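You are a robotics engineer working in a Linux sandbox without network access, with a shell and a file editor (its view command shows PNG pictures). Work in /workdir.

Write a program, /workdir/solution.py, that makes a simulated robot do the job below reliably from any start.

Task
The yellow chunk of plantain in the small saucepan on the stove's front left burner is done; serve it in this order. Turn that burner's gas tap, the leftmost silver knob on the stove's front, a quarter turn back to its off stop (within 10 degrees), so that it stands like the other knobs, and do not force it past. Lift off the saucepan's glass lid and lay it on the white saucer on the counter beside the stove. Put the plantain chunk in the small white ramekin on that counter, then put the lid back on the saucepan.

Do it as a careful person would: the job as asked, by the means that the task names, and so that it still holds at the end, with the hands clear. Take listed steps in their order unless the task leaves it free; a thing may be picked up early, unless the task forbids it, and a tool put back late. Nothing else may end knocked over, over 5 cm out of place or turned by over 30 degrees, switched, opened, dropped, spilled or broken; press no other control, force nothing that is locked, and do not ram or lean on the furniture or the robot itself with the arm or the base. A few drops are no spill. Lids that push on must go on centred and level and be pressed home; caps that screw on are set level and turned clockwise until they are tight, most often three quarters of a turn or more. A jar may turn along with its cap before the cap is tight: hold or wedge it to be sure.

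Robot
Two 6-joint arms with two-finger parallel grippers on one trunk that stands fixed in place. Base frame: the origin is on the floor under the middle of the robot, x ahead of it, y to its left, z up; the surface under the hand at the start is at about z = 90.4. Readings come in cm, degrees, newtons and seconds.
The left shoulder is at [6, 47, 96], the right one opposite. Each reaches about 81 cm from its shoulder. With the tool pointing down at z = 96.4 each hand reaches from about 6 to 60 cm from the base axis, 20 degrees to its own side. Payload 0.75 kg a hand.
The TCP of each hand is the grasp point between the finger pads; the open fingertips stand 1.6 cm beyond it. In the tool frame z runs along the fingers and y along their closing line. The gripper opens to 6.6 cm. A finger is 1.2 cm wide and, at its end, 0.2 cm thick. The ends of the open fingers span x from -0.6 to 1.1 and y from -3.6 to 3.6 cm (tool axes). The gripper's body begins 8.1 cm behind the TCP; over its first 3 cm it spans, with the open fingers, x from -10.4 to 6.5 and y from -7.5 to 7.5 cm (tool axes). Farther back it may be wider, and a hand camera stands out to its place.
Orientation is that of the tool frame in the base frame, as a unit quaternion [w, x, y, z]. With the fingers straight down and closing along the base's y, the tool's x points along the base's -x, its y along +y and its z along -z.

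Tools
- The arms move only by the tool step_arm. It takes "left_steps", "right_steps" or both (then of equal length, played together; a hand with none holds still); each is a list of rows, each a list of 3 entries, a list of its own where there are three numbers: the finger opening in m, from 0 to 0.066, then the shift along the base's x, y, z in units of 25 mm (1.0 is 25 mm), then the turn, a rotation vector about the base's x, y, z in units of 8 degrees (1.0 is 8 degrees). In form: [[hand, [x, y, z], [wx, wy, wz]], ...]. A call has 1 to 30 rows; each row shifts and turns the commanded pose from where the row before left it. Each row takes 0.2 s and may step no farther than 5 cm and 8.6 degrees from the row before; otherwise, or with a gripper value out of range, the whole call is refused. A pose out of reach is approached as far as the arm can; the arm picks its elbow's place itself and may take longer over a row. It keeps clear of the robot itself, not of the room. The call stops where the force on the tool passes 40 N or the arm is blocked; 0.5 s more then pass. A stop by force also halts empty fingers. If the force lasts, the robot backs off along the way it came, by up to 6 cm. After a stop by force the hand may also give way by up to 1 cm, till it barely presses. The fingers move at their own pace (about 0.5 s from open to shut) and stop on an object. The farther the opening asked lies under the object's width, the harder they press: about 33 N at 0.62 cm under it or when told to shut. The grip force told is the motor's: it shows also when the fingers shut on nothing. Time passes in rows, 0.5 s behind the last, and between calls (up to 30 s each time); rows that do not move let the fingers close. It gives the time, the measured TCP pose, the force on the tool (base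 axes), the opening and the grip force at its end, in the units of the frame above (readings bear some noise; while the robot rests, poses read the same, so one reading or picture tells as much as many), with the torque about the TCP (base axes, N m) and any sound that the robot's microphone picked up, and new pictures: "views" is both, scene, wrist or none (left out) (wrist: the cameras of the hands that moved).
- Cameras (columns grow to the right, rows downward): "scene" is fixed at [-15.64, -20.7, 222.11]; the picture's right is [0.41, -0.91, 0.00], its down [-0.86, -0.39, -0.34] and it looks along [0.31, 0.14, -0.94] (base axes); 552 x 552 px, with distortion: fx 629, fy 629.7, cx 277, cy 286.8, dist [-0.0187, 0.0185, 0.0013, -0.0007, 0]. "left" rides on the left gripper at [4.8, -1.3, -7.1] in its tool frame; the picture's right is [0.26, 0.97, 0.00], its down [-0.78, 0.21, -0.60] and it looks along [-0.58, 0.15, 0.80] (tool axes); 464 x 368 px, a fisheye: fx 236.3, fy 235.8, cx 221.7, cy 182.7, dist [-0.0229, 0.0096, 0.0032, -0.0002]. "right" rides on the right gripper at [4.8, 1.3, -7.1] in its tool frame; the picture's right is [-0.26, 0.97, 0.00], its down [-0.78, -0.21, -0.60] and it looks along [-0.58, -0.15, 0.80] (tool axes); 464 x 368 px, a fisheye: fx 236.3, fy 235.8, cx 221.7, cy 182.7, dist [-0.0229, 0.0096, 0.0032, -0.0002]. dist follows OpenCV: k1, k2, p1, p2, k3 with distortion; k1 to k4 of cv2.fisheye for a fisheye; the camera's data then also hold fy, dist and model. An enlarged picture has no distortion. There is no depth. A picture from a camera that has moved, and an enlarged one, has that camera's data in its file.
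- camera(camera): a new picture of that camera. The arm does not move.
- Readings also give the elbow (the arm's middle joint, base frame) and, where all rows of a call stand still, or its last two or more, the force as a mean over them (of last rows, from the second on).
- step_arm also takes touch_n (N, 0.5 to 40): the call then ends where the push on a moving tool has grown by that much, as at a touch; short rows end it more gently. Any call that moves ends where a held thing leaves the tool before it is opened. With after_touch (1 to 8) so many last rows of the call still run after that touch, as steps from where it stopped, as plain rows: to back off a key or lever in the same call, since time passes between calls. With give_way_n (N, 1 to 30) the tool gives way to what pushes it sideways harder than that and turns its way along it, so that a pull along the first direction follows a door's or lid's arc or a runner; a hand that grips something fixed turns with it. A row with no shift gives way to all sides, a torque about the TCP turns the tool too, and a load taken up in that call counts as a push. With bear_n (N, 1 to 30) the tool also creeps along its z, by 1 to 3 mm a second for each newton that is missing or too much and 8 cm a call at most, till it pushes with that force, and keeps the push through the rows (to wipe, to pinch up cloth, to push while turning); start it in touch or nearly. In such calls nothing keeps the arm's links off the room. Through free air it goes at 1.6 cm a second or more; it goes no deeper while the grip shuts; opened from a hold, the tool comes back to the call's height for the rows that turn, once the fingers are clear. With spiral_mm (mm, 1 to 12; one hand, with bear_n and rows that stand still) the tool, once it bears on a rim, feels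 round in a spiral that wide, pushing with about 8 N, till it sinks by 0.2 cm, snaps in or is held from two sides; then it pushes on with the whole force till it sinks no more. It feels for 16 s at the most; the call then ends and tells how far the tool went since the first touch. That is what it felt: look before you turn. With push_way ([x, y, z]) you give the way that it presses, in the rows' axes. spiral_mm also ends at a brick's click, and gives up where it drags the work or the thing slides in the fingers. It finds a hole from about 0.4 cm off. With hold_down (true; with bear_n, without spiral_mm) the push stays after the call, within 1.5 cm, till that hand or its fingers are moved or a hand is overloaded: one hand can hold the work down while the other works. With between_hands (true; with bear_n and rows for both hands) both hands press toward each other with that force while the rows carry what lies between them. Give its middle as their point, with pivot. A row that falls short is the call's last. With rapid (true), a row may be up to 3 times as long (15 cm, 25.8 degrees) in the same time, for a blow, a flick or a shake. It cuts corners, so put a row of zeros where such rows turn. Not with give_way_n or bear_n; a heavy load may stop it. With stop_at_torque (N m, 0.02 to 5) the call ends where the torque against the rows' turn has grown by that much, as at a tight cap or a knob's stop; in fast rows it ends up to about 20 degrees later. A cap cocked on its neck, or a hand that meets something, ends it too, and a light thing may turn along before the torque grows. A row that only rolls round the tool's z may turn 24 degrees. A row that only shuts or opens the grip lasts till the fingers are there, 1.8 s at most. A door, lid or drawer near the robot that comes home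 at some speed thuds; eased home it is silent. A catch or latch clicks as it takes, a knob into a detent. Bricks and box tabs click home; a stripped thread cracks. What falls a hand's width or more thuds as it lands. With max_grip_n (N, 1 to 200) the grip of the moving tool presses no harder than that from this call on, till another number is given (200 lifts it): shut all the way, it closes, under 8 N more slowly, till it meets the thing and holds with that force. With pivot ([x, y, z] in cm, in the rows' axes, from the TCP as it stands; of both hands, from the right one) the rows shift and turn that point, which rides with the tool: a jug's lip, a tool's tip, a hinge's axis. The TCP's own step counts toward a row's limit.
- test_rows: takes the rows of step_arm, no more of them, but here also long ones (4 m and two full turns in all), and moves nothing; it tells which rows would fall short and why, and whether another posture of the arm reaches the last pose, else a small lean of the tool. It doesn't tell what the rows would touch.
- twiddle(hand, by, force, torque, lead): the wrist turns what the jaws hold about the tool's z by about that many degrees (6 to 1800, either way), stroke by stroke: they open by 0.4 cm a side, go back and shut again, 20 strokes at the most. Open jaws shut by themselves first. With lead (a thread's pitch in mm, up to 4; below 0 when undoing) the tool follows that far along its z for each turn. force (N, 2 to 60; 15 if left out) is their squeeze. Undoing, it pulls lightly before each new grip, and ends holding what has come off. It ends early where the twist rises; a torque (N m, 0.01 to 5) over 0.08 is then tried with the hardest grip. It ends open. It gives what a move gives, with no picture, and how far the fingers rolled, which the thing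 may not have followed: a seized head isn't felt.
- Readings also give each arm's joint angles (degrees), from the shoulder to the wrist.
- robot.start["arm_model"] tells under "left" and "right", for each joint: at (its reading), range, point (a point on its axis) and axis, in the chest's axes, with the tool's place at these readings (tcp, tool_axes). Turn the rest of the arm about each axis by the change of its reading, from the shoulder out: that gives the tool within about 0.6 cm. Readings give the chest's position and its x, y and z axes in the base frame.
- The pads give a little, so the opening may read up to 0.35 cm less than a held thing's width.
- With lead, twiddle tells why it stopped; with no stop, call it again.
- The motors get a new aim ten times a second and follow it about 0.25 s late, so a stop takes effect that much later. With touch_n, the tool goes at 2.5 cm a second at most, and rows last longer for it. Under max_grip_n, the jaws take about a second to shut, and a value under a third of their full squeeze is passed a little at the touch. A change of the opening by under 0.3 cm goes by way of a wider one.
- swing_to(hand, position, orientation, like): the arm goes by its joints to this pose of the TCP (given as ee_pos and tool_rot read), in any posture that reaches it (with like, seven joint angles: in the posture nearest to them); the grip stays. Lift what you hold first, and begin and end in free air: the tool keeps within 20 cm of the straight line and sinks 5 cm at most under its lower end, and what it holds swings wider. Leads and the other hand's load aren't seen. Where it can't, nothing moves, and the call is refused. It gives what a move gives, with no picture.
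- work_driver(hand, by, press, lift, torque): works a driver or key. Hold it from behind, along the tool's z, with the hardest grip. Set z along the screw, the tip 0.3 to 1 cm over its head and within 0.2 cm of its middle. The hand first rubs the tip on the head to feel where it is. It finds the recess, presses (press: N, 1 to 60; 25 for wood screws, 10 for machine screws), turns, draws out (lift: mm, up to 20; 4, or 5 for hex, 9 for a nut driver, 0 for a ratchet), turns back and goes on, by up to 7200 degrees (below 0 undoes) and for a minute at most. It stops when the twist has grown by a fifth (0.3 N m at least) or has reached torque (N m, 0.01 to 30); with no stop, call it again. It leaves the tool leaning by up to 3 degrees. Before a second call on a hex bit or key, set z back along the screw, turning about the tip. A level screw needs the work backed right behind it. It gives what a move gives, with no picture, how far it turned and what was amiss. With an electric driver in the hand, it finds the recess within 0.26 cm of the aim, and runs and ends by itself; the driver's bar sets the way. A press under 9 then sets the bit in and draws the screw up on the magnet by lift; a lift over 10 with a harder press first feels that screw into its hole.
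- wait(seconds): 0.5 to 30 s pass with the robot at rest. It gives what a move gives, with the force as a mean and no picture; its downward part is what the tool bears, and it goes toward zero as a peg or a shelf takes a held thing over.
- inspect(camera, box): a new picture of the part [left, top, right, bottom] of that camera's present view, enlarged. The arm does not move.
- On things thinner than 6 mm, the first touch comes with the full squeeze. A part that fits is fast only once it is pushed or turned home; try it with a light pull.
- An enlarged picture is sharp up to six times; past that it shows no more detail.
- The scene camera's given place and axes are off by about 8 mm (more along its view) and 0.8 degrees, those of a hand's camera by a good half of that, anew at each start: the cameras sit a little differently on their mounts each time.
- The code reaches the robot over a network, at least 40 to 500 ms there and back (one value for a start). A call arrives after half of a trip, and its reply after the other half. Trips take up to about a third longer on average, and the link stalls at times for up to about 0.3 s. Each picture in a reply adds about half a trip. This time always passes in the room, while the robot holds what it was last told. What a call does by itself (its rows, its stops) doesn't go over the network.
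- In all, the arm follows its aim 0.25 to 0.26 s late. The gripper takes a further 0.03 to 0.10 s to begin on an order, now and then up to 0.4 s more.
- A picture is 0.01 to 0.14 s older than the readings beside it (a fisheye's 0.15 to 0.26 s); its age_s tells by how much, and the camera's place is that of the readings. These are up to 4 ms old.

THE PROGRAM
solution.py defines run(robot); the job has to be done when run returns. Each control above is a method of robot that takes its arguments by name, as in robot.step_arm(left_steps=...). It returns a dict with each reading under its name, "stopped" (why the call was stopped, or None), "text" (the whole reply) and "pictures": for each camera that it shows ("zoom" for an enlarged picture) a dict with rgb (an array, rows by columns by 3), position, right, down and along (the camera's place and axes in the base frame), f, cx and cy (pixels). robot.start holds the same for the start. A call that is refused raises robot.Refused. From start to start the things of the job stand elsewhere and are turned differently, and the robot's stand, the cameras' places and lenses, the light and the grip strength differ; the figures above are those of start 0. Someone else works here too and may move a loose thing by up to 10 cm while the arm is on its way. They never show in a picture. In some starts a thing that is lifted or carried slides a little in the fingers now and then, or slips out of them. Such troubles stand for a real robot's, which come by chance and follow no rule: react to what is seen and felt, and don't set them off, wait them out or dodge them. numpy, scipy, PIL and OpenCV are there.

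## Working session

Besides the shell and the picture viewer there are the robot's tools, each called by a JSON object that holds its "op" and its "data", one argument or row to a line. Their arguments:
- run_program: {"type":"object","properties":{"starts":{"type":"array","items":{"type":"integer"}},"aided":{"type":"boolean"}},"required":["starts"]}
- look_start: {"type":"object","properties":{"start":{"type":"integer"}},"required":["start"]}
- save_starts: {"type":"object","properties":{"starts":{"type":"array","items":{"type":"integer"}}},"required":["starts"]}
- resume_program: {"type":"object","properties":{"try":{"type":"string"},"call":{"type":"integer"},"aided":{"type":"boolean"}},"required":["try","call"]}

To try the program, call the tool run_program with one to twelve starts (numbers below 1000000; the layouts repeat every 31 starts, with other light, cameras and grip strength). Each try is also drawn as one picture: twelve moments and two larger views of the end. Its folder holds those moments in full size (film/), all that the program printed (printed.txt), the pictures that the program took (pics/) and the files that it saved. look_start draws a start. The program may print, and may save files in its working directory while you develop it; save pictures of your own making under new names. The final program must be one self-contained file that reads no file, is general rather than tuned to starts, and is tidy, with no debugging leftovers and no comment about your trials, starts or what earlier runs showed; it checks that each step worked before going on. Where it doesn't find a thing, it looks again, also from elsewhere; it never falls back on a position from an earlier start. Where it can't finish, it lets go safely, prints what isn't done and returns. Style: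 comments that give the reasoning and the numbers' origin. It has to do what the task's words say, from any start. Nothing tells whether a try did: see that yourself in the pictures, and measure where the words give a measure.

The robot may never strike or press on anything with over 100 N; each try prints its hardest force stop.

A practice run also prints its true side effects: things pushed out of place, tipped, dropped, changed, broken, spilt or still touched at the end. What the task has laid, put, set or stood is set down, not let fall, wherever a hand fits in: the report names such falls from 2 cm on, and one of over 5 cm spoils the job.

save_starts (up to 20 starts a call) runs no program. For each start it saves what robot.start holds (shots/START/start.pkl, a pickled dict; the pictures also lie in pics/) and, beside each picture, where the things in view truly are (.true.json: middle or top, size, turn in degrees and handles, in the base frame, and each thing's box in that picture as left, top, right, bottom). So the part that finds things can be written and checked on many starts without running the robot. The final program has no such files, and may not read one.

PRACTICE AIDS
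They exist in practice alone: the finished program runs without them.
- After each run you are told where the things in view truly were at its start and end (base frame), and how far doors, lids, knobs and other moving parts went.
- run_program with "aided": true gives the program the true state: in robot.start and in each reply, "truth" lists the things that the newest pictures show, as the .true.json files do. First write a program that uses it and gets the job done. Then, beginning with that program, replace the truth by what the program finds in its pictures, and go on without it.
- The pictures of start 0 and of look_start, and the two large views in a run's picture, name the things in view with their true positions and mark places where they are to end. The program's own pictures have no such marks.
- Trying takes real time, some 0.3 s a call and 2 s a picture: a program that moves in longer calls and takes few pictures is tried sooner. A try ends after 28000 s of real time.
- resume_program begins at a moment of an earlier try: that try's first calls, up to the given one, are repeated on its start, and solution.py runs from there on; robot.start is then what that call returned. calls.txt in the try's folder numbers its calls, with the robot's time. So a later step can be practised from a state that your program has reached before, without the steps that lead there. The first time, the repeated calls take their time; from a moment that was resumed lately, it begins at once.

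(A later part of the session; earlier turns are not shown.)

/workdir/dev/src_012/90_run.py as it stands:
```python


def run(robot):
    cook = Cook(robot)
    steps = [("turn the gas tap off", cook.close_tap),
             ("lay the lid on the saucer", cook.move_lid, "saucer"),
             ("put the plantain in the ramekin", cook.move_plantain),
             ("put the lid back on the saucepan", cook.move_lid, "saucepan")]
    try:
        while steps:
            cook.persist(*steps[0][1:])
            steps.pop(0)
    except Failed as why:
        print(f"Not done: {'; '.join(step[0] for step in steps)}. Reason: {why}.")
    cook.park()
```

```bash
cd /workdir; cat src/10_base.py src/15_shapes.py
```

```text
import copy
import itertools
from collections import namedtuple

import cv2
import numpy as np
from scipy.ndimage import map_coordinates
from scipy.optimize import least_squares
from scipy.spatial.transform import Rotation

AHEAD, LEFT, UP = np.eye(3)
FINGERS_DOWN = np.diag([-1.0, 1.0, -1.0])

# Robot: from its description and from arm_model.
OPEN = 6.6            # widest opening
TIP = np.array([0.3, 0.0, 1.6])   # middle of the fingertips' end, tool frame
HAND_LENGTH = 20.0    # wrist joint to TCP


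class Failed(Exception):
    """A step could not be finished."""


# ---------------------------------------------------------------- geometry

def rot(vector):
    """Rotation matrix of a rotation vector in degrees."""
    return Rotation.from_rotvec(np.asarray(vector, float), degrees=True).as_matrix()


def rotvec(matrix):
    return Rotation.from_matrix(matrix).as_rotvec(degrees=True)


def from_quat(q):
    return Rotation.from_quat([q[1], q[2], q[3], q[0]]).as_matrix()


def norm(vector):
    return float(np.linalg.norm(vector))


def unit(vectors):
    return vectors / (np.linalg.norm(vectors, axis=-1, keepdims=True) + 1e-12)


def at_height(point, z):
    return np.array([point[0], point[1], z], float)


def apart(a, b):
    """Distance of two points as seen from above."""
    return norm(np.subtract(a[:2], b[:2]))


def tilt_of(direction):
    """Degrees between a unit vector and straight up."""
    return float(np.degrees(np.arccos(np.clip(direction[2], -1, 1))))


def slanted(tilt, heading=0.0):
    """Tool axes that lean `tilt` degrees forward of straight down, fingers closing level."""
    return rot(heading * UP) @ rot(-tilt * LEFT) @ FINGERS_DOWN


# ---------------------------------------------------------------- pictures

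class View:
    """A picture with its camera model; maps between base-frame points and pixels."""

    def __init__(self, picture):
        self.rgb = picture["rgb"]
        self.size = np.array(self.rgb.shape[1::-1])
        self.focal = np.array([picture["f"], picture.get("fy", picture["f"])])
        self.centre = np.array([picture["cx"], picture["cy"]])
        self.fisheye = picture.get("model") == "fisheye"
        k = np.asarray(picture.get("dist", np.zeros(4)), float)
        # The scene lens's tangential terms shift a pixel by under 0.5 px and are left out.
        self.poly = [k[3], k[2], k[1], k[0], 1] if self.fisheye else [k[1], k[0], 1]
        self.pos = np.array(picture["position"], float)
        u, _, v = np.linalg.svd(np.array([picture["right"], picture["down"], picture["along"]]).T)
        self.axes = u @ v
        self.tcp = None
        self.free = np.ones(self.rgb.shape[:2], np.uint8)   # 0 where the robot itself is in the picture
        self.channels = {}
        self.smooth = cv2.GaussianBlur(self.rgb.astype(np.float32), (0, 0), 0.8)
        self.grey = self.smooth.mean(2)
        self.log = np.log(self.grey + 12)   # 12 grey levels keep the grain of black parts down

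    def turned(self, turn):
        """This view if the hand were turned about its TCP by the rotation vector `turn`."""
        view, matrix = copy.copy(self), rot(turn)
        view.pos, view.axes = self.tcp + matrix @ (self.pos - self.tcp), matrix @ self.axes
        return view

    def project(self, points):
        c = (np.asarray(points, float) - self.pos) @ self.axes
        side = np.hypot(c[..., 0], c[..., 1]) + 1e-9
        t = np.arctan2(side, c[..., 2]) if self.fisheye else side / np.maximum(c[..., 2], 1e-3)
        radius = t * np.polyval(self.poly, np.minimum(t * t, 2.0))
        return self.centre + self.focal * c[..., :2] * (radius / side)[..., None]

    def ray(self, pixels):
        xy = (np.asarray(pixels, float) - self.centre) / self.focal
        t = radius = np.linalg.norm(xy, axis=-1) + 1e-9
        for _ in range(6):
            t = radius / np.polyval(self.poly, t * t)
        angle = t if self.fisheye else np.arctan(t)
        c = np.concatenate([xy * (np.sin(angle) / radius)[..., None], np.cos(angle)[..., None]], -1)
        return c @ self.axes.T

    def on_level(self, pixels, z):
        """Where the pixels' rays meet the level plane at height z."""
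        rays = self.ray(pixels)
        return self.pos + rays * ((z - self.pos[2]) / np.minimum(rays[..., 2:], -1e-3))

    def scale(self, point):
        """Pixels per cm at a point."""
        return self.focal[0] / norm(point - self.pos)

    def shows(self, pixels):
        """Which pixels lie in the picture and are not covered."""
        column, row = np.moveaxis(np.clip(pixels, 0, self.size - 1).astype(int), -1, 0)
        return np.all((pixels >= 3) & (pixels < self.size - 4), axis=-1) & (self.free[row, column] > 0)

    def cover(self, points):
        """Mark what a convex body hides."""
        hull = cv2.convexHull(np.clip(self.project(points), -2000, 2000).astype(np.int32))
        cv2.fillConvexPoly(self.free, hull, 0)
        cv2.polylines(self.free, [hull], True, 0, 7)


def sample(image, pixels):
    return map_coordinates(image, [pixels[..., 1], pixels[..., 0]], order=1, mode="nearest")


def outline_pixels(view, points, tangents):
    """Pixels of an outline's points, and the outline's normals in the picture."""
    pixels = view.project(points)
    t = unit(view.project(points + 0.01 * tangents) - pixels)
    return pixels, np.stack([t[..., 1], -t[..., 0]], -1)


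def nearest_edges(view, image, pixels, normals, reach, least, signed=True):
    """The steepest rise of `image` within `reach` pixels along each normal, to a part of a pixel."""
    steps = np.arange(-reach, reach + 0.01, 0.25)
    slope = np.gradient(sample(image, pixels[:, None] + steps[:, None] * normals[:, None]), 0.25, axis=1)
    slope = np.maximum(slope, 0) if signed else np.abs(slope)
    best, rows, near = slope.argmax(1), np.arange(len(pixels)), np.arange(-4, 5)
    weight = slope[rows[:, None], np.clip(best[:, None] + near, 0, len(steps) - 1)]
    offset = steps[best] + 0.25 * (weight @ near) / (weight.sum(1) + 1e-6)
    good = (slope[rows, best] > least) & (best > 0) & (best < len(steps) - 1)
    return pixels + offset[:, None] * normals, good


def blobs(mask, least):
    """Connected patches of a mask, each as an array of (column, row)."""
    count, labels, stats, _ = cv2.connectedComponentsWithStats(mask.astype(np.uint8))
    found = []
    for i in range(1, count):
        x, y, w, h, area = stats[i]
        if area >= least:
            found.append(np.argwhere(labels[y:y + h, x:x + w] == i)[:, ::-1] + np.array([x, y], float))
    return found


def finger_outline(width):
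    """The three straight edges of each finger that its camera sees, in the tool frame.

    They were triangulated from pictures of the fingers at several openings.
    """
    points, tangents = [], []
    for side in (-1, 1):
        y = width / 2
        for start, way, span, count, sense in (
                ((0.8, y + 0.17, 1.6), (0.21, 0.415, -1), (0.2, 2.6), 14, 1),
                ((0.8, y - 0.02, 1.6), (-1, 0, 0), (0.15, 0.85), 8, -1),
                ((-0.2, y - 0.02, 1.6), (-0.345, 0.093, -1), (0.2, 4.5), 14, -1)):
            start, way = np.array([start, way]) * [1, side, 1]
            points.append(start + np.linspace(*span, count)[:, None] * way)
            tangents.append(np.tile(way * sense * side, (count, 1)))
    return np.concatenate(points), np.concatenate(tangents)


def finger_body(width, side, flare=0.21):
    """Points along the four long edges of one finger, in the tool frame, from its tip to 7 cm behind it.

    `flare` is how fast it widens toward the camera; 0.33 takes in the bulge at its root as well.
    """
    back = np.linspace(0, 7, 29)
    inner, outer = 0.093 * back - 0.02, np.minimum(0.17 + 0.415 * back, 2.1)
    edges = ((0.8 + 0.1 * back, inner), (0.8 + flare * back, outer),
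             (-0.2 - 0.345 * back, inner), (-0.2 - 0.345 * back, outer))
    return np.concatenate([np.c_[x, side * (y + width / 2), 1.6 - back] for x, y in edges])


def fit_mount(view, width):
    """How far a hand camera (view in the tool frame) sits off its given place, and the share of edges that fit."""
    points, tangents = finger_outline(width)
    grid = np.arange(-2.2, 2.21, 0.12)   # over four times the stated error of the mount
    shifts = np.stack(np.meshgrid(grid, grid, grid[::2]), -1).reshape(-1, 3) @ view.axes.T
    _, normals = outline_pixels(view, points, tangents)
    pixels, step = view.project(points - shifts[:, None]), 4 * normals
    contrast = sample(view.log, pixels + step) - sample(view.log, pixels - step)
    shift = shifts[np.clip(contrast, -0.3, 0.6).mean(1).argmax()]
    for reach in (6, 4, 3):
        pixels, normals = outline_pixels(view, points - shift, tangents)
        edges, good = nearest_edges(view, view.grey, pixels, normals, reach, 2.0)
        good &= view.shows(pixels)
        if good.sum() < 20:
            return shift, 0.0
        fit = least_squares(lambda s: ((view.project(points - s) - edges) * normals).sum(1)[good],
                            shift, loss="soft_l1", f_scale=0.5)
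        shift = fit.x
    return shift, np.sum(np.abs(fit.fun) < 1.5) / len(points)


# ---------------------------------------------------------------- round things

def lathe(*profile):
    """Points of a round body from (radius, height) pairs."""
    angles = np.linspace(0, 2 * np.pi, 48, endpoint=False)
    return np.concatenate([np.c_[r * np.cos(angles), r * np.sin(angles), np.full(48, z)] for r, z in profile])


def leaning(up):
    """The least rotation that takes straight up to `up`."""
    axis = np.cross(UP, up)
    return rot(np.degrees(np.arctan2(norm(axis), up[2])) * unit(axis))


# A convex piece of a thing: its points, how many of its outline to use, the picture
# channel it shows in, and whether it is lighter (1) or darker (-1) than what is round it (0: either).
Part = namedtuple("Part", "points count channel polarity")
# A thing as it was found: its place, its own up, and how well its outline shows.
Sighting = namedtuple("Sighting", "pos up score")

# Sizes were measured on enlarged pictures from the side and from above. A dish's place is the middle
# of its rim. The lid's place is where it is pinched, just under the widest part of its black knob.
LID_DEPTH = 4.65    # from there down to the edge of its skirt
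LID_HEAD = lathe((1.47, 0.85), (1.86, 0.68), (2.06, 0.25), (1.99, -0.11), (1.67, -0.46), (0.95, -1.02))
LID_STEM = lathe((1.03, -0.65), (1.03, -2.35))
LID_BAND = (lathe((6.93, -3.72)), lathe((5.93, -3.56)), lathe((5.9, -LID_DEPTH)))   # outer edge, inner edge, skirt
SHAPES = {
    "knob": (Part(LID_HEAD, 40, "grey", -1),),
    "lid": (Part(LID_HEAD, 40, "grey", -1), Part(LID_STEM, 24, "grey", -1),
            Part(LID_BAND[0], 48, "grey", 0), Part(LID_BAND[1], 48, "grey", 0)),
    "saucepan": (Part(lathe((6.9, -0.2)), 64, "grey", 0),),
    "saucer": (Part(lathe((7.0, 0)), 64, "white", 1),),
    "ramekin": (Part(lathe((4.85, 0)), 64, "white", 1),),
}


def channel(view, name):
    """A picture in which a kind of thing stands out; logarithms make it the same in any light."""
    if name not in view.channels:
        r, _, b = np.moveaxis(np.log(view.smooth + 12), 2, 0)
        view.channels[name] = {"grey": view.log, "white": 2 * b - r}[name]
    return view.channels[name]


def silhouette(view, points, count):
    """Evenly spaced points round a convex body as the view sees it, with normals that point into it."""
    pixels = view.project(points)
    hull = cv2.convexHull(pixels.astype(np.float32), returnPoints=False).ravel()
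    hull = np.r_[hull, hull[0]]
    length = np.r_[0, np.cumsum(np.linalg.norm(np.diff(pixels[hull], axis=0), axis=1))]
    at = (np.arange(count) + 0.5) / count * length[-1]
    outline = np.stack([np.interp(at, length, column) for column in points[hull].T], 1)
    around = view.project(outline)
    along = unit(np.roll(around, -1, 0) - np.roll(around, 1, 0))
    normals = np.stack([along[:, 1], -along[:, 0]], 1)
    return outline, normals * np.sign(((around.mean(0) - around) * normals).sum())


def outlines(view, shape, pos, turn):
    """Each part with its silhouette, less what the shape's black parts hide or run into."""
    black = [(part, cv2.convexHull(view.project(pos + part.points @ turn.T).astype(np.float32)))
             for part in shape if part.polarity < 0]
    for part in shape:
        outline, normals = silhouette(view, pos + part.points @ turn.T, part.count)
        free = [all(other is part or cv2.pointPolygonTest(hull, tuple(pixel), True) < -2 for other, hull in black)
                for pixel in view.project(outline)]
        yield part, outline[free], normals[free]


def contrast(view, shape, pos, up, shifts, blur):
    """How well the shape's outline shows (up to 1) at each of the shifted places, to within `blur` cm.

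    What counts is that the picture changes across the outline and not along it.
    A speckled counter thus scores near 0, and a faint rim behind glass still scores well.
    """
    gap = max(1.5, blur * view.scale(pos))
    total, counted = np.zeros(len(shifts)), np.zeros(len(shifts))
    for part, outline, normals in outlines(view, shape, pos, leaning(up)):
        pixels, image = view.project(outline + shifts[:, None]), channel(view, part.channel)
        across, along = (sample(image, pixels + gap * way) - sample(image, pixels - gap * way)
                         for way in (normals, normals[:, ::-1] * [1, -1]))
        across = across * part.polarity if part.polarity else np.abs(across)
        fit = (np.maximum(across, 0) - 1.5 * np.abs(along)) / (np.abs(across) + 1.5 * np.abs(along) + 0.02)   # 0.02: the grain
        seen = view.shows(pixels)
        total += (np.maximum(fit, -0.5) * seen).sum(1)
        counted += 0.3 * len(outline) + 0.7 * seen.sum(1)   # what is hidden counts a little against a place
    return total / counted


def refine(view, shape, pos, up, prior, doubts):
    """Fit place and lean of a shape to the edges next to its outline."""
    x = np.r_[pos, rotvec(leaning(up))[:2]]
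    for reach in (0.5, 0.3, 0.2, 0.15):   # cm
        turn, terms = rot([x[3], x[4], 0]), []
        for part, outline, normals in outlines(view, shape, x[:3], turn):
            pixels = view.project(outline)
            edges, good = nearest_edges(view, channel(view, part.channel), pixels, normals * (part.polarity or 1),
                                        max(2.0, reach * view.scale(x[:3])), 0.015, part.polarity != 0)
            terms.append(np.c_[(outline - x[:3]) @ turn, edges, normals][good & view.shows(pixels)])
        terms = np.concatenate(terms)
        tolerance = max(0.8, 0.06 * view.scale(x[:3]))   # pixels; the models are good to 0.06 cm
        weight = min(1.0, np.sqrt(16 / max(len(terms), 1)))   # neighbouring edge points err together

        def misfit(y):
            pixels = view.project(y[:3] + terms[:, :3] @ rot([y[3], y[4], 0]).T)
            off = ((pixels - terms[:, 3:5]) * terms[:, 5:]).sum(1) / tolerance
            return np.r_[weight * np.sign(off) * np.sqrt(np.log1p(off ** 2)), (y - prior) / doubts]   # stray edges count little

        x = least_squares(misfit, x, max_nfev=15).x
    return x[:3], rot([x[3], x[4], 0]) @ UP


def leans_round(up, most):
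    """`up` and directions all round it, at most 7 degrees apart, out to `most` degrees."""
    rings = int(np.ceil(most / 7)) if most > 2 else 0   # the fit itself gets over 2 degrees
    return [up] + [leaning(up) @ rot(60 * k / ring * UP) @ rot(most * ring / rings * LEFT) @ UP
                   for ring in range(1, rings + 1) for k in range(6 * ring)]


def matches(view, name, guess, radius, height_doubt, lean_doubt, up=UP):
    """The five best matches of a thing within `radius` of `guess`, the best first: a coarse search, then fits."""
    shape, step = SHAPES[name], float(np.clip(radius / 15, 0.15, 0.35))
    grid = np.arange(-radius, radius + 1e-6, step)
    heights = np.arange(-round(height_doubt / 0.5), round(height_doubt / 0.5) + 1) * 0.5
    shifts = np.stack(np.meshgrid(grid, grid, heights), -1).reshape(-1, 3)
    shifts = shifts[np.hypot(shifts[:, 0], shifts[:, 1]) <= radius + 1e-6]
    ups, batches = leans_round(up, lean_doubt), np.array_split(shifts, len(shifts) // 5000 + 1)
    table = np.array([np.concatenate([contrast(view, shape, guess, its_up, batch, step) for batch in batches])
                      for its_up in ups])
    scores = table.max(0)
    prior = np.r_[guess, rotvec(leaning(up))[:2]]
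    doubts = np.array([radius, radius, height_doubt, lean_doubt, lean_doubt])
    found = []
    for _ in range(5):
        best = scores.argmax()
        scores[np.linalg.norm(shifts - shifts[best], axis=1) < 3.3 * step] = -1
        pos, its_up = refine(view, shape, guess + shifts[best], ups[table[:, best].argmax()], prior, doubts)
        found.append(Sighting(pos, its_up, contrast(view, shape, pos, its_up, np.zeros((1, 3)), 0.1)[0]))
    return sorted(found, key=lambda sighting: -sighting.score)


def spot_fallen_lid(view, guess, radius, height_doubt):
    """The best match of the lid at any lean up to 35 degrees. Its knob looks much the same at all of them."""
    knobs = matches(view, "knob", guess, radius, height_doubt, 0.1)
    return max((matches(view, "lid", knob.pos, 1.2, 1.2, 35.0)[0] for knob in knobs), key=lambda lid: lid.score)


def cover_lid(view, lid):
    """Mark what the knob and the steel band of a held lid hide; the glass can be seen through."""
    turn = leaning(lid.up)
    for part in (LID_HEAD, LID_STEM):
        view.cover(lid.pos + part @ turn.T)
    band = lid.pos + np.array(LID_BAND) @ turn.T
    for i in range(0, 48, 2):
        view.cover(band[:, [i - 2, i - 1, i]].reshape(-1, 3))


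def spot_plantain(view, guess, radius):
    """The yellow patch of the chunk's size that is nearest to `guess`, as a point at that height, or None.

    Its top has a yellowness of 0.4 or more in dim and in glaring light; its images in the steel stay under 0.28.
    It shows 9 to 16 square cm, give or take an error in the guessed height.
    """
    r, g, b = np.moveaxis(view.smooth, 2, 0)
    yellowness = (np.minimum(r, g) - b - 0.5 * (r - g)) / (g + 25)
    found = []
    for blob in blobs(yellowness > 0.3, 20):
        point = view.on_level(blob.mean(0), guess[2])
        area, slimness = len(blob) / view.scale(point) ** 2, np.linalg.cond(np.cov(blob.T))
        trace("patch", point, float(area), float(slimness))
        if 3 < area < 32 and slimness < 6 and apart(point, guess) < radius:
            found.append(point)
    return min(found, key=lambda point: apart(point, guess), default=None)
```

```bash
cd /workdir; cat src/20_arm.py
```

```text
# ---------------------------------------------------------------- arm

FULL_STRETCH = 59.7   # wrist from shoulder; upper arm and forearm make 60.6 cm
LEAST_TILT = 4        # degrees off straight down; there the lopsided fingers stand most evenly in the pan
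MOST_TILT = 56        # any flatter, and the hand's camera hangs as low as the dishes


class Arm:
    """One arm with its camera.

    Places are kept in this arm's own readings, so its errors of place cancel out.
    `skew` turns the tool's read axes into its true ones. It is learnt from the pictures
    and kept in the tool frame, since most of it is a roll of the wrist.
    """

    def __init__(self, robot, side):
        self.robot, self.side, self.reading = robot, side, robot.start
        self.shoulder = np.array(robot.start["chest position"]) + robot.start["arm_model"][side]["point"][1]
        self.home = self.pos
        self.opening = OPEN
        self.skew = np.eye(3)
        view = View(robot.start["pictures"][side])
        self.mount_pos = self.read_axes.T @ (view.pos - self.pos)
        self.mount_axes = self.read_axes.T @ view.axes
        self.calibrated = False

    @property
    def pos(self):
        return np.array(self.reading[self.side + "_ee_pos"])

    @property
    def read_axes(self):
        return from_quat(self.reading[self.side + "_tool_rot"])

    @property
    def axes(self):
        return self.read_axes @ self.skew

    @property
    def width(self):
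        return self.reading[self.side + "_grip_width"]

    def outward(self, point):
        """The level direction from the shoulder to a point."""
        return unit(at_height(point - self.shoulder, 0))

    def facing(self, point, tilt):
        """Tool axes that lean by `tilt` in the upright plane through the shoulder and `point`."""
        x, y, _ = self.outward(point)
        return slanted(tilt, np.degrees(np.arctan2(y, x)))

    def stretch(self, pos, axes):
        """How far the wrist is from the shoulder in a pose."""
        return norm(pos - HAND_LENGTH * axes[:, 2] - self.shoulder)

    def in_reach(self, pos, axes):
        """`pos`, drawn level toward the shoulder as far as the wrist's reach asks.

        Near full stretch the joints' friction reads as almost the 40 N that stop a move.
        So the last 3 cm are used only where the hand is tilted far already.
        """
        reach = np.interp(tilt_of(-axes[:, 2]), (20, 45), (56.5, 59.0))
        wrist = pos - HAND_LENGTH * axes[:, 2] - self.shoulder
        excess = norm(wrist[:2]) - np.sqrt(max(reach ** 2 - wrist[2] ** 2, 0))
        return pos - max(excess, 0) * unit(at_height(wrist, 0))

    def reaches(self, pos, axes):
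        return apart(pos, self.in_reach(pos, axes)) == 0

    def tilt_for(self, *points):
        """The least tilt at which the TCP reaches all the points; else infinity."""
        return next((tilt for tilt in range(LEAST_TILT, MOST_TILT + 1)
                     if all(self.reaches(point, self.facing(point, tilt)) for point in points)), np.inf)

    def aim_tips(self, tips, least=LEAST_TILT, lean=0.0, roll=0.0):
        """The pose that puts the fingertips at a point, tilted by `least` or as much more as the reach asks.

        The hand also leans sideways by `lean`, and is rolled about its fingers by `roll`.
        """
        for tilt in range(least, MOST_TILT + 1):
            axes = rot(lean * self.outward(tips)) @ self.facing(tips, tilt) @ rot(roll * UP)
            if self.reaches(tips - axes @ TIP, axes):
                break
        return self.in_reach(tips - axes @ TIP, axes), axes

    def learn_skew(self, turn):
        """Take in that the hand is truly turned by `turn` (base axes) from where it was believed."""
        self.skew = self.read_axes.T @ rot(turn) @ self.axes

    def level_by(self, sighting):
        """Learn the skew from a thing known to be level; returns where it then is."""
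        turn = leaning(sighting.up).T
        self.learn_skew(rotvec(turn))
        return self.pos + turn @ (sighting.pos - self.pos)

    def play(self, shifts, turns, **options):
        """Play rows (cm, degrees); returns why they were stopped, or None."""
        rows = [[self.opening / 100, (np.asarray(s) / 2.5).tolist(), (np.asarray(t) / 8).tolist()]
                for s, t in zip(shifts, turns)]
        for first in range(0, len(rows), 30):
            self.reading = self.robot.step_arm(**{self.side + "_steps": rows[first:first + 30]}, **options)
            if self.reading["stopped"]:
                return self.reading["stopped"]
        return None

    def shift(self, shift, turn=(0, 0, 0), pace=2.5, **options):
        """Move by a given amount, at most `pace` cm and three times as many degrees a row, easing in and out."""
        count = max(1, int(np.ceil(max(norm(shift) / pace, norm(turn) / min(3 * pace, 7.5)))))
        share = np.ones(count) if count < 3 else np.r_[0.4, np.ones(count - 1), 0.5, 0.2]
        share = share[:, None] / share.sum()
        return self.play(share * np.asarray(shift), share * np.asarray(turn), **options)

    def go(self, pos, axes=None, pace=2.5, within=None):
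        """Move through free air to a true pose; with `within` (cm), take out the lag of the soft joints."""
        axes = self.axes if axes is None else axes
        for _ in range(4 if within else 1):
            stopped = self.shift(pos - self.pos, rotvec(axes @ self.axes.T), pace)
            if stopped:
                raise Failed(f"the {self.side} arm was stopped: {stopped}")
            if not within or (norm(pos - self.pos) < within and norm(rotvec(axes @ self.axes.T)) < 1.2):
                break

    def close_in(self, pos, axes=None, pace=0.5):
        """The last stretch, where the fingers may meet something: one move and one small correction.

        Repeated corrections would wind the soft joints up against whatever they touch.
        Returns whether the way was free.
        """
        turn = np.zeros(3) if axes is None else rotvec(axes @ self.axes.T)
        if self.shift(pos - self.pos, turn, pace):
            return False
        miss = pos - self.pos
        if norm(miss) > 0.2 and self.shift(miss * min(1.0, 0.35 / norm(miss)), pace=pace):
            return False
        return norm(pos - self.pos) < 0.8

    def grip(self, opening, **options):
        """Set the opening and wait for the fingers; returns the width they reach."""
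        self.opening = float(np.clip(opening, 0, OPEN))
        self.play(np.zeros((3, 3)), np.zeros((3, 3)), **options)
        return self.width

    def lower(self, rows):
        """Let the hand sink, for so many rows' time and 8 cm at most, till its load rests on something."""
        self.play(np.zeros((rows, 3)), np.zeros((rows, 3)), bear_n=2, push_way=[0, 0, -1])

    def rise(self, height):
        """Draw the hand straight up.

        Drawn back along its fingers instead, it would first move level, until the joints' friction
        is taken up, and drag what it has just let go of.
        """
        self.shift(min(height, 4.0) * UP, pace=1.0)
        if height > 4.0:
            self.go(self.in_reach(self.pos + (height - 3.0) * UP, self.axes), pace=1.5)

    def look(self):
        """A picture of the hand camera, placed by the readings, the found mount and the skew."""
        view = View(self.robot.camera(camera=self.side)["pictures"][self.side])
        view.tcp = self.pos
        view.pos, view.axes = self.pos + self.axes @ self.mount_pos, self.axes @ self.mount_axes
        view.free = cv2.circle(0 * view.free, tuple(int(c) for c in view.centre), 245, 1, -1)   # the lens's image circle
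        for side in (-1, 1):
            view.cover(self.pos + finger_body(self.width, side) @ self.axes.T)
        return view

    def calibrate(self):
        """Find the camera's true place on the hand from the open fingers; needs a light background."""
        if not self.calibrated:
            box = [100, 60, 340, 300]   # holds both fingertips wherever the camera sits
            view = View(self.robot.inspect(camera=self.side, box=box)["pictures"]["zoom"])
            view.pos, view.axes = self.mount_pos, self.mount_axes
            shift, share = fit_mount(view, self.width)
            trace("mount", self.side, shift, share)
            if share > 0.6:
                self.mount_pos, self.calibrated = self.mount_pos + shift, True
        return self.calibrated
```

```bash
cd /workdir; cat src/30_tap.py src/90_run.py
```

```text
# ---------------------------------------------------------------- gas tap

# The stove's front panel leans back 10 degrees. Columns: out of it, to the left, up along it.
PANEL = np.array([[-0.985, 0, 0.174], [0, 1, 0], [0.174, 0, 0.985]]).T
PANEL_OUT = PANEL[:, 0]
# Measured sizes of the stove, from the point where the tap's axis meets the panel (PANEL axes).
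TAP_HEIGHT = 85.2                             # that point above the floor
POINTER = np.array([2.55, 0.0, 1.32])         # middle of a knob's red mark when it is off
NEXT_KNOB = np.array([0.0, -7.5, 0.0])        # the knob to its right
SPARK = np.array([0.4, 6.4, -0.17])           # middle of the black spark button
BAR_DEPTH = 1.8    # fingertips here lie between the skirt (0.8) and the bar's face (2.55)
TAP_TILT = 40      # any flatter and the hand nears the robot's own deck, 2 cm under the knobs


def red_marks(view):
    """Middle and direction of each red pointer.

    Its redness is 0.4 or more even when blurred; the counter's brown specks have more green than blue.
    """
    r, g, b = np.moveaxis(view.smooth, 2, 0)
    mask = (r - np.maximum(g, b) > 0.28 * (view.grey + 10)) & (np.abs(g - b) < 0.3 * (r - g))
    marks = []
    for blob in blobs(mask, 4):
        spread, ways = np.linalg.eigh(np.cov(blob.T))
        if spread[1] > 2.5 * spread[0]:
            marks.append((blob.mean(0), ways[:, 1], len(blob)))
    return sorted(marks, key=lambda mark: -mark[2])[:10]


def dark_spots(view):
    """Middles of compact dark spots with a light surround."""
    surround = cv2.morphologyEx(view.grey, cv2.MORPH_CLOSE, np.ones((37, 37)))   # wider than the button ever looks
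    return [blob.mean(0) for blob in blobs(view.grey < 0.5 * surround, 30)
            if len(blob) > 0.6 * np.prod(np.ptp(blob, axis=0) + 1) and np.linalg.cond(np.cov(blob.T)) < 3]


def tap_landmarks(pivot, angle):
    """The tap's pointer, a point just beyond it, the spark button and the next knob's pointer."""
    turn = rot([-angle, 0, 0])
    return pivot + np.array([turn @ POINTER, turn @ (POINTER + 0.1 * UP), SPARK, POINTER + NEXT_KNOB]) @ PANEL.T


def see_tap(arm, pivot=None, angle=90.0, doubt=3.0):
    """Fit the tap's place and angle, and the hand's skew, to the pointers and the spark button.

    The tap is the knob between the button and the next knob. `doubt` (cm) is how far
    `pivot` may be off; once it is small, a finger may hide one of the two neighbours.
    Returns (pivot, angle) or None.
    """
    view = arm.look()
    marks, spots = red_marks(view), dark_spots(view)
    skew = rotvec(arm.axes @ arm.read_axes.T)
    best_cost, best = 14.0, None
    for mark, way, _ in marks:
        guess = pivot
        if pivot is None:
            guess = view.on_level(mark, TAP_HEIGHT + 0.4) - tap_landmarks(np.zeros(3), angle)[0]
        expected = view.project(tap_landmarks(guess, angle))
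        leeway = 3.0 * view.scale(guess)   # under half the distance between knobs
        if norm(expected[0] - mark) > leeway * max(1.0, doubt):
            continue
        expected += mark - expected[0]
        hidden = [None] if doubt < 1 else []
        for spot, other in itertools.product([s for s in spots if norm(s - expected[2]) < leeway] + hidden,
                                             [m for m, _, _ in marks if norm(m - expected[3]) < leeway] + hidden):
            pairs = [(i, pixel) for i, pixel in ((0, mark), (2, spot), (3, other)) if pixel is not None]
            if len(pairs) < 2:
                continue

            def misfit(x):
                # Each term is divided by its expected error, in pixels, degrees or cm.
                pixels = view.turned(x[3:6]).project(tap_landmarks(x[:3], x[6]))
                along = unit(pixels[1] - pixels[0])
                return np.r_[np.ravel([pixels[i] - pixel for i, pixel in pairs]) / 0.6,
                             np.degrees(along[0] * way[1] - along[1] * way[0]) / 2.5,
                             (x[:3] - guess) / doubt, x[2] - TAP_HEIGHT,
                             (x[3:6] + skew) / 4.0, x[3:6] / (1.0 + 2 * doubt), (x[6] - angle) / 45]

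            fit = least_squares(misfit, np.r_[guess, 0, 0, 0, angle])
            cost = fit.cost + 6 * (3 - len(pairs))
            if cost < best_cost:
                best_cost, best = cost, fit.x
    trace("tap", best, best_cost, len(marks), len(spots))
    if best is None:
        return None
    arm.learn_skew(best[3:6])
    return best[:3], best[6]


def tap_pose(pivot, tips, roll=0.0, back=0.0):
    """TCP and axes that put the fingertips at `tips` (PANEL axes), all turned by `roll` about the tap's axis."""
    turn = rot(roll * PANEL_OUT)
    axes = turn @ slanted(TAP_TILT)
    return pivot + turn @ PANEL @ tips - axes @ (TIP + [0, 0, back]), axes


def find_tap(arm, guess):
    """Look at the stove's front from well back, at the guessed place and to both sides, then from closer by."""
    arm.grip(OPEN)
    arm.go(at_height(arm.pos, max(arm.pos[2], 110.0)))
    arm.go(at_height(tap_pose(guess, [BAR_DEPTH, 0, 0], back=13.0)[0], 110.0), slanted(25))
    for sideways in (0, 6, -6, 14):
        arm.go(*tap_pose(guess, [BAR_DEPTH, sideways, 0], back=13.0))   # the guess may be 5 cm off
        seen = see_tap(arm)
        if seen:
            break
    else:
        raise Failed("the gas tap was not found")
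    pivot, angle = seen
    for back in (8.0, 6.0, 10.0):
        arm.go(*tap_pose(pivot, [BAR_DEPTH, 0, 0], back=back))
        if arm.calibrate():
            seen = see_tap(arm, pivot, angle, 2.0)
            if seen:
                return seen
    raise Failed("the gas tap was not recognised from close by")


def reach_tap(arm, pivot, angle, tips, roll):
    """Bring the fingertips to `tips`, checking by sight on the way. Returns the pivot and whether they got there."""
    for back in (3.5, 1.8):
        arm.go(*tap_pose(pivot, tips, roll, back), pace=1.5, within=0.3)
        pivot, angle = see_tap(arm, pivot, angle, 0.5) or (pivot, angle)
    return pivot, arm.close_in(*tap_pose(pivot, tips, roll))


def tip_tap(arm, pivot, angle):
    """Press the bar's right end down with shut fingers, which turns the tap by about 60 degrees.

    A pinch on the level bar would need the hand on its side, where the deck is in the way.
    """
    tips = rot([90 - angle, 0, 0]) @ [BAR_DEPTH, -1.4, 1.6]   # 0.7 clear of the bar, 0.7 in from its end
    arm.grip(0)
    pivot, there = reach_tap(arm, pivot, angle, tips, 0)
    if there:
        stroke = tap_pose(pivot, [BAR_DEPTH - 0.1, -1.3, -0.7])[0] - arm.pos
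        arm.shift(stroke, pace=0.3)
        arm.shift(PANEL @ [0.3, -0.4, 0.3], pace=0.5)   # off the bar before drawing back
    arm.shift(-5.0 * arm.axes[:, 2], pace=1.0)
    return pivot


def twist_tap(arm, pivot, angle):
    """Pinch the bar's upper half and swing the hand about the tap's axis until the bar stands upright."""
    roll = float(np.clip(angle, 0, 35))   # farther round, the hand's side nears the deck
    arm.grip(3.4)
    tips = rot([roll - angle, 0, 0]) @ [BAR_DEPTH + 0.1, 0, 0.9]   # near the axis the narrow tips get no leverage
    pivot, there = reach_tap(arm, pivot, angle, tips, roll)
    trace("there", there, arm.pos - tap_pose(pivot, tips, roll)[0], arm.width)
    if there and 0.5 < arm.grip(0, max_grip_n=15) < 2.0:   # the bar is 0.9 thick
        # 8 degrees more are 0.2 cm at the fingertips. That takes up the play of the
        # soft joints, and leaves the stop with less than a light finger's push.
        arm.shift(np.zeros(3), -(roll + 8) * PANEL_OUT, pace=1.0, pivot=(pivot - arm.pos).tolist())
        arm.shift(0.5 * PANEL_OUT, pace=0.3)   # a fingertip resting on the skirt would drag it round as it opens
    trace("twist", arm.width)
    arm.grip(3.0)
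    arm.shift(-5.0 * arm.axes[:, 2], pace=1.0)
    return pivot


def turn_off_tap(arm, guess):
    """Turn the tap off and see that it is; returns where its axis meets the panel."""
    pivot, angle = find_tap(arm, guess)
    for _ in range(6):
        if angle < 5:   # half of the 10 degrees allowed; the sight is good to about 2
            break
        pivot = (tip_tap if angle > 55 else twist_tap)(arm, pivot, angle)
        expected = 35.0 if angle > 55 else 0.0
        arm.grip(OPEN)
        for back in (5.0, 8.0, 6.5):
            arm.go(*tap_pose(pivot, [BAR_DEPTH, 0, 0], back=back))
            seen = see_tap(arm, pivot, expected, 0.5)
            if seen:
                pivot, angle = seen
                break
        else:
            raise Failed("the gas tap could not be seen after turning it")
    arm.go(*tap_pose(pivot, [BAR_DEPTH, 0, 0], back=12.0))
    arm.go(at_height(arm.pos, 112.0), slanted(25))
    if angle > 9:
        raise Failed(f"the gas tap still stands at {angle:.0f} degrees")
    return pivot




def run(robot):
    cook = Cook(robot)
    steps = [("turn the gas tap off", cook.close_tap),
             ("find the saucer and the ramekin", cook.find_dishes),
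             ("lay the lid on the saucer", cook.move_lid, "saucer"),
             ("put the plantain in the ramekin", cook.move_plantain),
             ("put the lid back on the saucepan", cook.move_lid, "saucepan")]
    try:
        while steps:
            cook.persist(*steps[0][1:])
            steps.pop(0)
    except (Failed, robot.Refused) as why:
        print(f"Not done: {'; '.join(step[0] for step in steps)}. The reason: {why}.")
    try:
        cook.let_go()
    except (Failed, robot.Refused) as why:
        print(f"Not done: take the hand clear. The reason: {why}.")
```

```bash
cd /workdir; sed -n 1,270p src/40_cook.py
```

```text
# ---------------------------------------------------------------- lid and plantain

# Measured sizes (cm). For each dish: its rim above the floor, the lid's place above that rim when
# it lies there, the dish's own floor below the rim, and the rim's radius inside and outside.
Dish = namedtuple("Dish", "height seat depth inner outer")
DISHES = {"saucepan": Dish(101.05, 3.9, 7.45, 6.25, 6.8),
          "ramekin": Dish(94.85, 4.8, 4.45, 4.2, 4.9),
          "saucer": Dish(91.7, 4.4, 1.2, 6.6, 7.0)}
COUNTER = 90.0
OVER_POTS = 113.0      # with the TCP this high the fingertips clear the tallest pot (110.8)
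BURNER = np.array([14.5, -3.4, 15.85])   # from the tap's pivot to the place of a pan on its burner
CHUNK_MIDDLE = 1.7     # the plantain is 3.4 high and 3.6 wide
CHUNK_OPENING = 5.0    # any wider, and the fingers' backs near the pan's rim
TRIES = 8              # carries and setbacks allowed for one step of the job
# Scores of a match (see `contrast`).
PLAIN = 0.4            # a thing in plain view scores this or more; another pot's lid up to 0.35
SURE = 0.33            # the best chance pattern of a whole counter stays under 0.3
LIKELY = 0.22          # a half-hidden thing still scores this
FAINT = 0.15           # the best chance pattern within 1 cm of a given place stays under this


class Cook:
    """Does the steps of the job, and keeps track of where the things are."""

    def __init__(self, robot):
        self.robot = robot
        self.right, self.left = Arm(robot, "right"), Arm(robot, "left")
        self.arm = self.right            # the one at work; the other waits at home
        self.scene_shift = np.zeros(3)   # the scene camera's error, as a shift
        self.places = {}
        self.first_seat = None           # the pan's place as the lid showed it before it was lifted
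        self.lid_up = UP
        self.lid_on = "saucepan"         # None while it is carried or lies anywhere else
        self.plantain_in = "saucepan"    # likewise
        self.astray = None               # the lid or the plantain, when it has to be sought afresh
        self.held = None                 # the lid or the plantain, when it is in the fingers
        self.hold = np.zeros(3)          # its place in the tool frame
        self.hold_up = UP                # the held lid's up in that frame
        self.taken_at = None             # the hand's pose as it took the load

    # ---- seeing

    def scene(self):
        """A picture of the scene camera. A held lid is left out of it, since its ring passes for the pan's."""
        view = View(self.robot.camera(camera="scene")["pictures"]["scene"])
        view.pos = view.pos + self.scene_shift
        if self.held == "lid":
            view.cover(self.arm.pos + 1.15 * LID_BAND[0])
        return view

    def look(self):
        """A picture of the working hand's camera, with its load marked as hiding what is behind."""
        self.check_load()
        arm = self.arm
        view = arm.look()
        load = arm.pos + arm.axes @ self.hold
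        if self.held == "plantain":
            view.cover(load + lathe((2.3, -2.3), (2.3, 2.3)))
        elif self.held == "lid":
            # The lid may slide or swivel in the fingers at any time, so it is measured in every picture.
            lid = matches(view, "lid", load, 0.8, 0.5, 4.0, arm.axes @ self.hold_up)[0]
            if lid.score < LIKELY:
                wider = matches(view, "lid", arm.pos, 1.5, 1.0, 21.0, arm.axes @ self.hold_up)[0]
                lid = wider if wider.score > lid.score + 0.05 else lid
            trace("held", arm.axes.T @ (lid.pos - arm.pos), "lean", np.degrees(lid.up[:2]), float(lid.score), arm.width)
            self.hold, self.hold_up = arm.axes.T @ (lid.pos - arm.pos), arm.axes.T @ lid.up
            cover_lid(view, lid)
        return view

    def check_load(self):
        """Notice by the fingers' width that their load is gone."""
        if self.held and self.arm.width < 1.5:   # less than the lid's stem
            self.places[self.held] = self.arm.pos + self.arm.axes @ self.hold
            self.astray, self.held = self.held, None
            raise Failed(f"the {self.astray} slipped out of the fingers")

    def sight(self, view, name, radius, least=None):
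        """Find a round thing near its last place and note where it is; returns the sighting or None.

        Unless a `least` score is asked, the nearer to that place it is, the fainter it may be.
        """
        # The hand's errors make up to 1.5 cm of height, but that far down the inner edge of the pan's
        # rim passes for the outer one. To the scene camera, far above, neither height nor lean shows.
        close = view.tcp is not None
        height_doubt = 0.1 if not close else 0.2 if radius < 1 else 0.7 if name == "saucepan" else 1.5
        # Knob and band together show the lid's lean. A bare rim tells little about its own.
        lean = (4.0 if close else 2.0, self.lid_up) if name == "lid" else (1.2, UP)
        for seen in matches(view, name, self.places[name], radius, height_doubt, *lean):
            off = seen.pos - self.places[name]
            trace("sight", name, radius, seen.pos, "lean", np.degrees(seen.up[:2]), float(seen.score), "moved", off)
            # At a wrong height, one rim passes for another of a different size.
            if abs(off[2]) < 2.5 and seen.score > (least or np.interp(norm(off[:2]), (0.8, 2.0), (FAINT, SURE))):
                break
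        else:
            return None
        if name == "lid":
            self.note_lid(seen.pos, seen.up)
        else:   # looks in quick succession are averaged
            self.places[name] = seen.pos if radius > 1 else (seen.pos + self.places[name]) / 2
        return seen

    def note_lid(self, pos, up):
        self.places["lid"], self.lid_up = pos, up
        if self.lid_on:
            self.places[self.lid_on] = pos - DISHES[self.lid_on].seat * UP

    def search(self, name, radius=14.0):
        """Seek a round thing with both cameras, by default as far round as someone may have moved it.

        Between the looks the hand goes to other places, since it may be what hides the thing.
        Its own camera is asked from up there only: lower down, the saucer passes for the ramekin.
        At the last a faint match will do, for it is checked from close by before anything is touched.
        """
        arm = self.arm
        if name in DISHES:
            self.places[name] = at_height(self.places[name], DISHES[name].height)
        if self.sight(self.scene(), name, radius, PLAIN):
            return
        way = arm.outward(self.places[name])
        for back, aside, least in ((18, 0, SURE), (3, -9, SURE), (24, 12, LIKELY)):
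            vantage = at_height(self.places[name] - back * way + aside * np.cross(UP, way), OVER_POTS)
            self.travel(vantage, arm.axes if self.held else arm.facing(vantage, 10))
            if self.sight(self.scene(), name, radius, least) or self.sight(self.look(), name, radius, PLAIN):
                return
        if name == "lid":
            self.astray, self.lid_on = "lid", None
        raise Failed(f"the {name} was not found")

    def find(self, name):
        """See a round thing from where the hand is. If it is elsewhere, the way to it has to be planned anew."""
        seen = self.sight(self.look(), name, 3.0)
        if seen is None:
            self.search(name)
            raise Failed(f"the {name} was not where it had been")
        return seen

    # ---- moving about

    def over(self, point):
        """`point`, raised so that the hand and its load clear everything there.

        A change of direction lets the soft joints drop the hand by up to 2 cm, so 3 cm are kept clear.
        """
        tops = [self.places["saucepan"]] + ([] if self.held == "lid" else [self.places["lid"] + UP])
        # 17 cm are two radii and a margin; beyond them the way may sink at 45 degrees.
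        top = max(place[2] - max(0.0, apart(point, place) - 17.0) for place in tops)
        hang = {"lid": LID_DEPTH, "plantain": 3.5, None: 2.2}[self.held]   # under the TCP
        return at_height(point, max(point[2], max(top, DISHES["ramekin"].height) + 3.0 + hang))

    def travel(self, pos, axes):
        """Go to a pose in short legs, no higher than need be: a load that slips should not fall far."""
        arm = self.arm
        start, first = arm.pos, arm.axes
        turn = rotvec(axes @ first.T)
        if apart(start, pos) > 5.0:
            if self.over(start)[2] > start[2] + 1.0:
                arm.go(arm.in_reach(self.over(start), first), first, pace=1.5, within=1.0)
            legs = int(np.ceil(apart(start, pos) / 9.0))
            for share in np.arange(1, legs + 1) / legs:
                between = rot(share * turn) @ first
                arm.go(arm.in_reach(self.over(start + share * (pos - start)), between), between, pace=2.0)
        arm.go(arm.in_reach(pos, axes), axes, pace=1.5, within=0.8)

    def park(self):
        """Take the empty hand home, over the pots' lids."""
        arm = self.arm
        if norm(arm.pos - arm.home) > 3.0:
            arm.go(arm.in_reach(at_height(arm.pos, max(arm.pos[2], OVER_POTS)), arm.axes))
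            arm.go(arm.home, FINGERS_DOWN)

    def work_with(self, arm):
        if arm is not self.arm:
            self.park()
            self.arm = arm

    def release(self, opening):
        """Open, and draw up and back to where the camera has the load in view."""
        arm = self.arm
        self.check_load()
        self.places[self.held] = arm.pos + arm.axes @ self.hold
        arm.grip(opening)
        self.astray, self.held = self.held, None   # until it is seen to lie right
        arm.rise(6.0)
        arm.go(arm.in_reach(arm.pos - 3.5 * arm.axes[:, 2], arm.axes), pace=1.5)

    # ---- the tap and the dishes

    def close_tap(self):
        """Find the covered pan in the right arm's reach, and turn off the tap in front of it."""
        arm, pan = self.arm, DISHES["saucepan"]
        self.park()
        self.astray, self.lid_on = None, "saucepan"
        self.note_lid(at_height(arm.shoulder + [42.0, 16.0, 0], pan.height + pan.seat), UP)   # mid-reach
        self.search("lid", 18.0)
        pivot = turn_off_tap(arm, self.places["saucepan"] - BURNER)
        # The hand's camera has now placed the stove exactly, which shows the scene camera's error.
        shift = at_height(pivot + BURNER - self.places["saucepan"], 0)
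        self.scene_shift = self.scene_shift + shift
        self.note_lid(self.places["lid"] + shift, UP)
        return True

    def find_dishes(self):
        """Find the saucer and the ramekin on the counter to the stove's left."""
        self.park()
        for name in ("saucer", "ramekin"):
            self.places[name] = self.places["saucepan"] + 30.0 * LEFT   # the stove ends 14 cm to the pan's left
            self.search(name, 28.0)
        return True

    # ---- the lid

    def find_fallen_lid(self):
        """Seek the lid wherever it may lie: roughly from above, then with the nearer hand's camera."""
        self.park()
        guess = at_height(self.places["lid"], 99.0)   # halfway between lying on the counter and on the pan
        seen = spot_fallen_lid(self.scene(), guess, 25.0, 0.1)
        trace("fallen scene", seen)
        guess = seen.pos if seen.score > LIKELY else guess
        self.places["lid"] = at_height(guess, 104.0)   # keeps the hand over it at any height
        self.work_with(min((self.right, self.left), key=lambda arm: apart(arm.shoulder, guess)))
        arm = self.arm
        arm.grip(OPEN)
        for back in (8.0, 14.0, 2.0):
            self.travel(*arm.aim_tips(at_height(guess - back * arm.outward(guess), 111.0), least=20))
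            arm.calibrate()
            seen = spot_fallen_lid(self.look(), guess, 14.0, 6.0)
            trace("fallen wrist", seen)
            if seen.score > SURE + 0.05:   # so many leans give chance more room
                self.note_lid(seen.pos, seen.up)
                self.astray = None
                return
        raise Failed("the lid was not found lying with its knob up")

    def lid_tilt(self, arm, *names):
        """The tilt at which an arm can hold the lid over each of the places: 3 cm over, and 7 over the pan."""
        seats = [self.places[name] + (DISHES[name].seat if name in DISHES else 0.0) * UP for name in names]
        return arm.tilt_for(*[seat + (7.0 if seat[2] > 103 else 3.0) * UP for seat in seats])

    def plan_lid(self, goal):
        """Which arm takes the lid, and at what tilt; it has to keep that tilt to keep the lid level.

        Only the right arm reaches the pan. Where it would take a tilt of over 45 degrees to go
        all the way, the ramekin, which both arms reach, holds the lid while they change.
        """
        arms, plans = (self.right, self.left), []
        onward = min(self.lid_tilt(arm, "ramekin", goal) for arm in arms)
        for arm in arms:
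            direct, halfway = self.lid_tilt(arm, "lid", goal), self.lid_tilt(arm, "lid", "ramekin")
            plans.append((direct, direct, arm))
            if self.lid_on != "ramekin":
                plans.append((45.5 + max(halfway, onward) / 10, halfway, arm))
        cost, tilt, arm = min(plans, key=lambda plan: plan[0])
        trace("plan", arm.side, tilt, [(p[0], p[2].side) for p in plans])
        if cost == np.inf:
            raise Failed(f"no arm can take the lid to the {goal}")
        return arm, tilt

    def pinch_pose(self, tilt, back):
        """The pose `back` short of the knob, at `tilt` to the lid's own up, or flatter if the reach asks."""
        arm, place = self.arm, self.places["lid"]
        for flatter in range(40):
            axes = leaning(self.lid_up) @ arm.facing(place, tilt + flatter)
            if arm.reaches(place + 2.0 * UP, axes):
                break
        return place - back * axes[:, 2], axes

    def take_lid(self, tilt):
        arm = self.arm
        arm.grip(OPEN)
        arm.calibrate()
```

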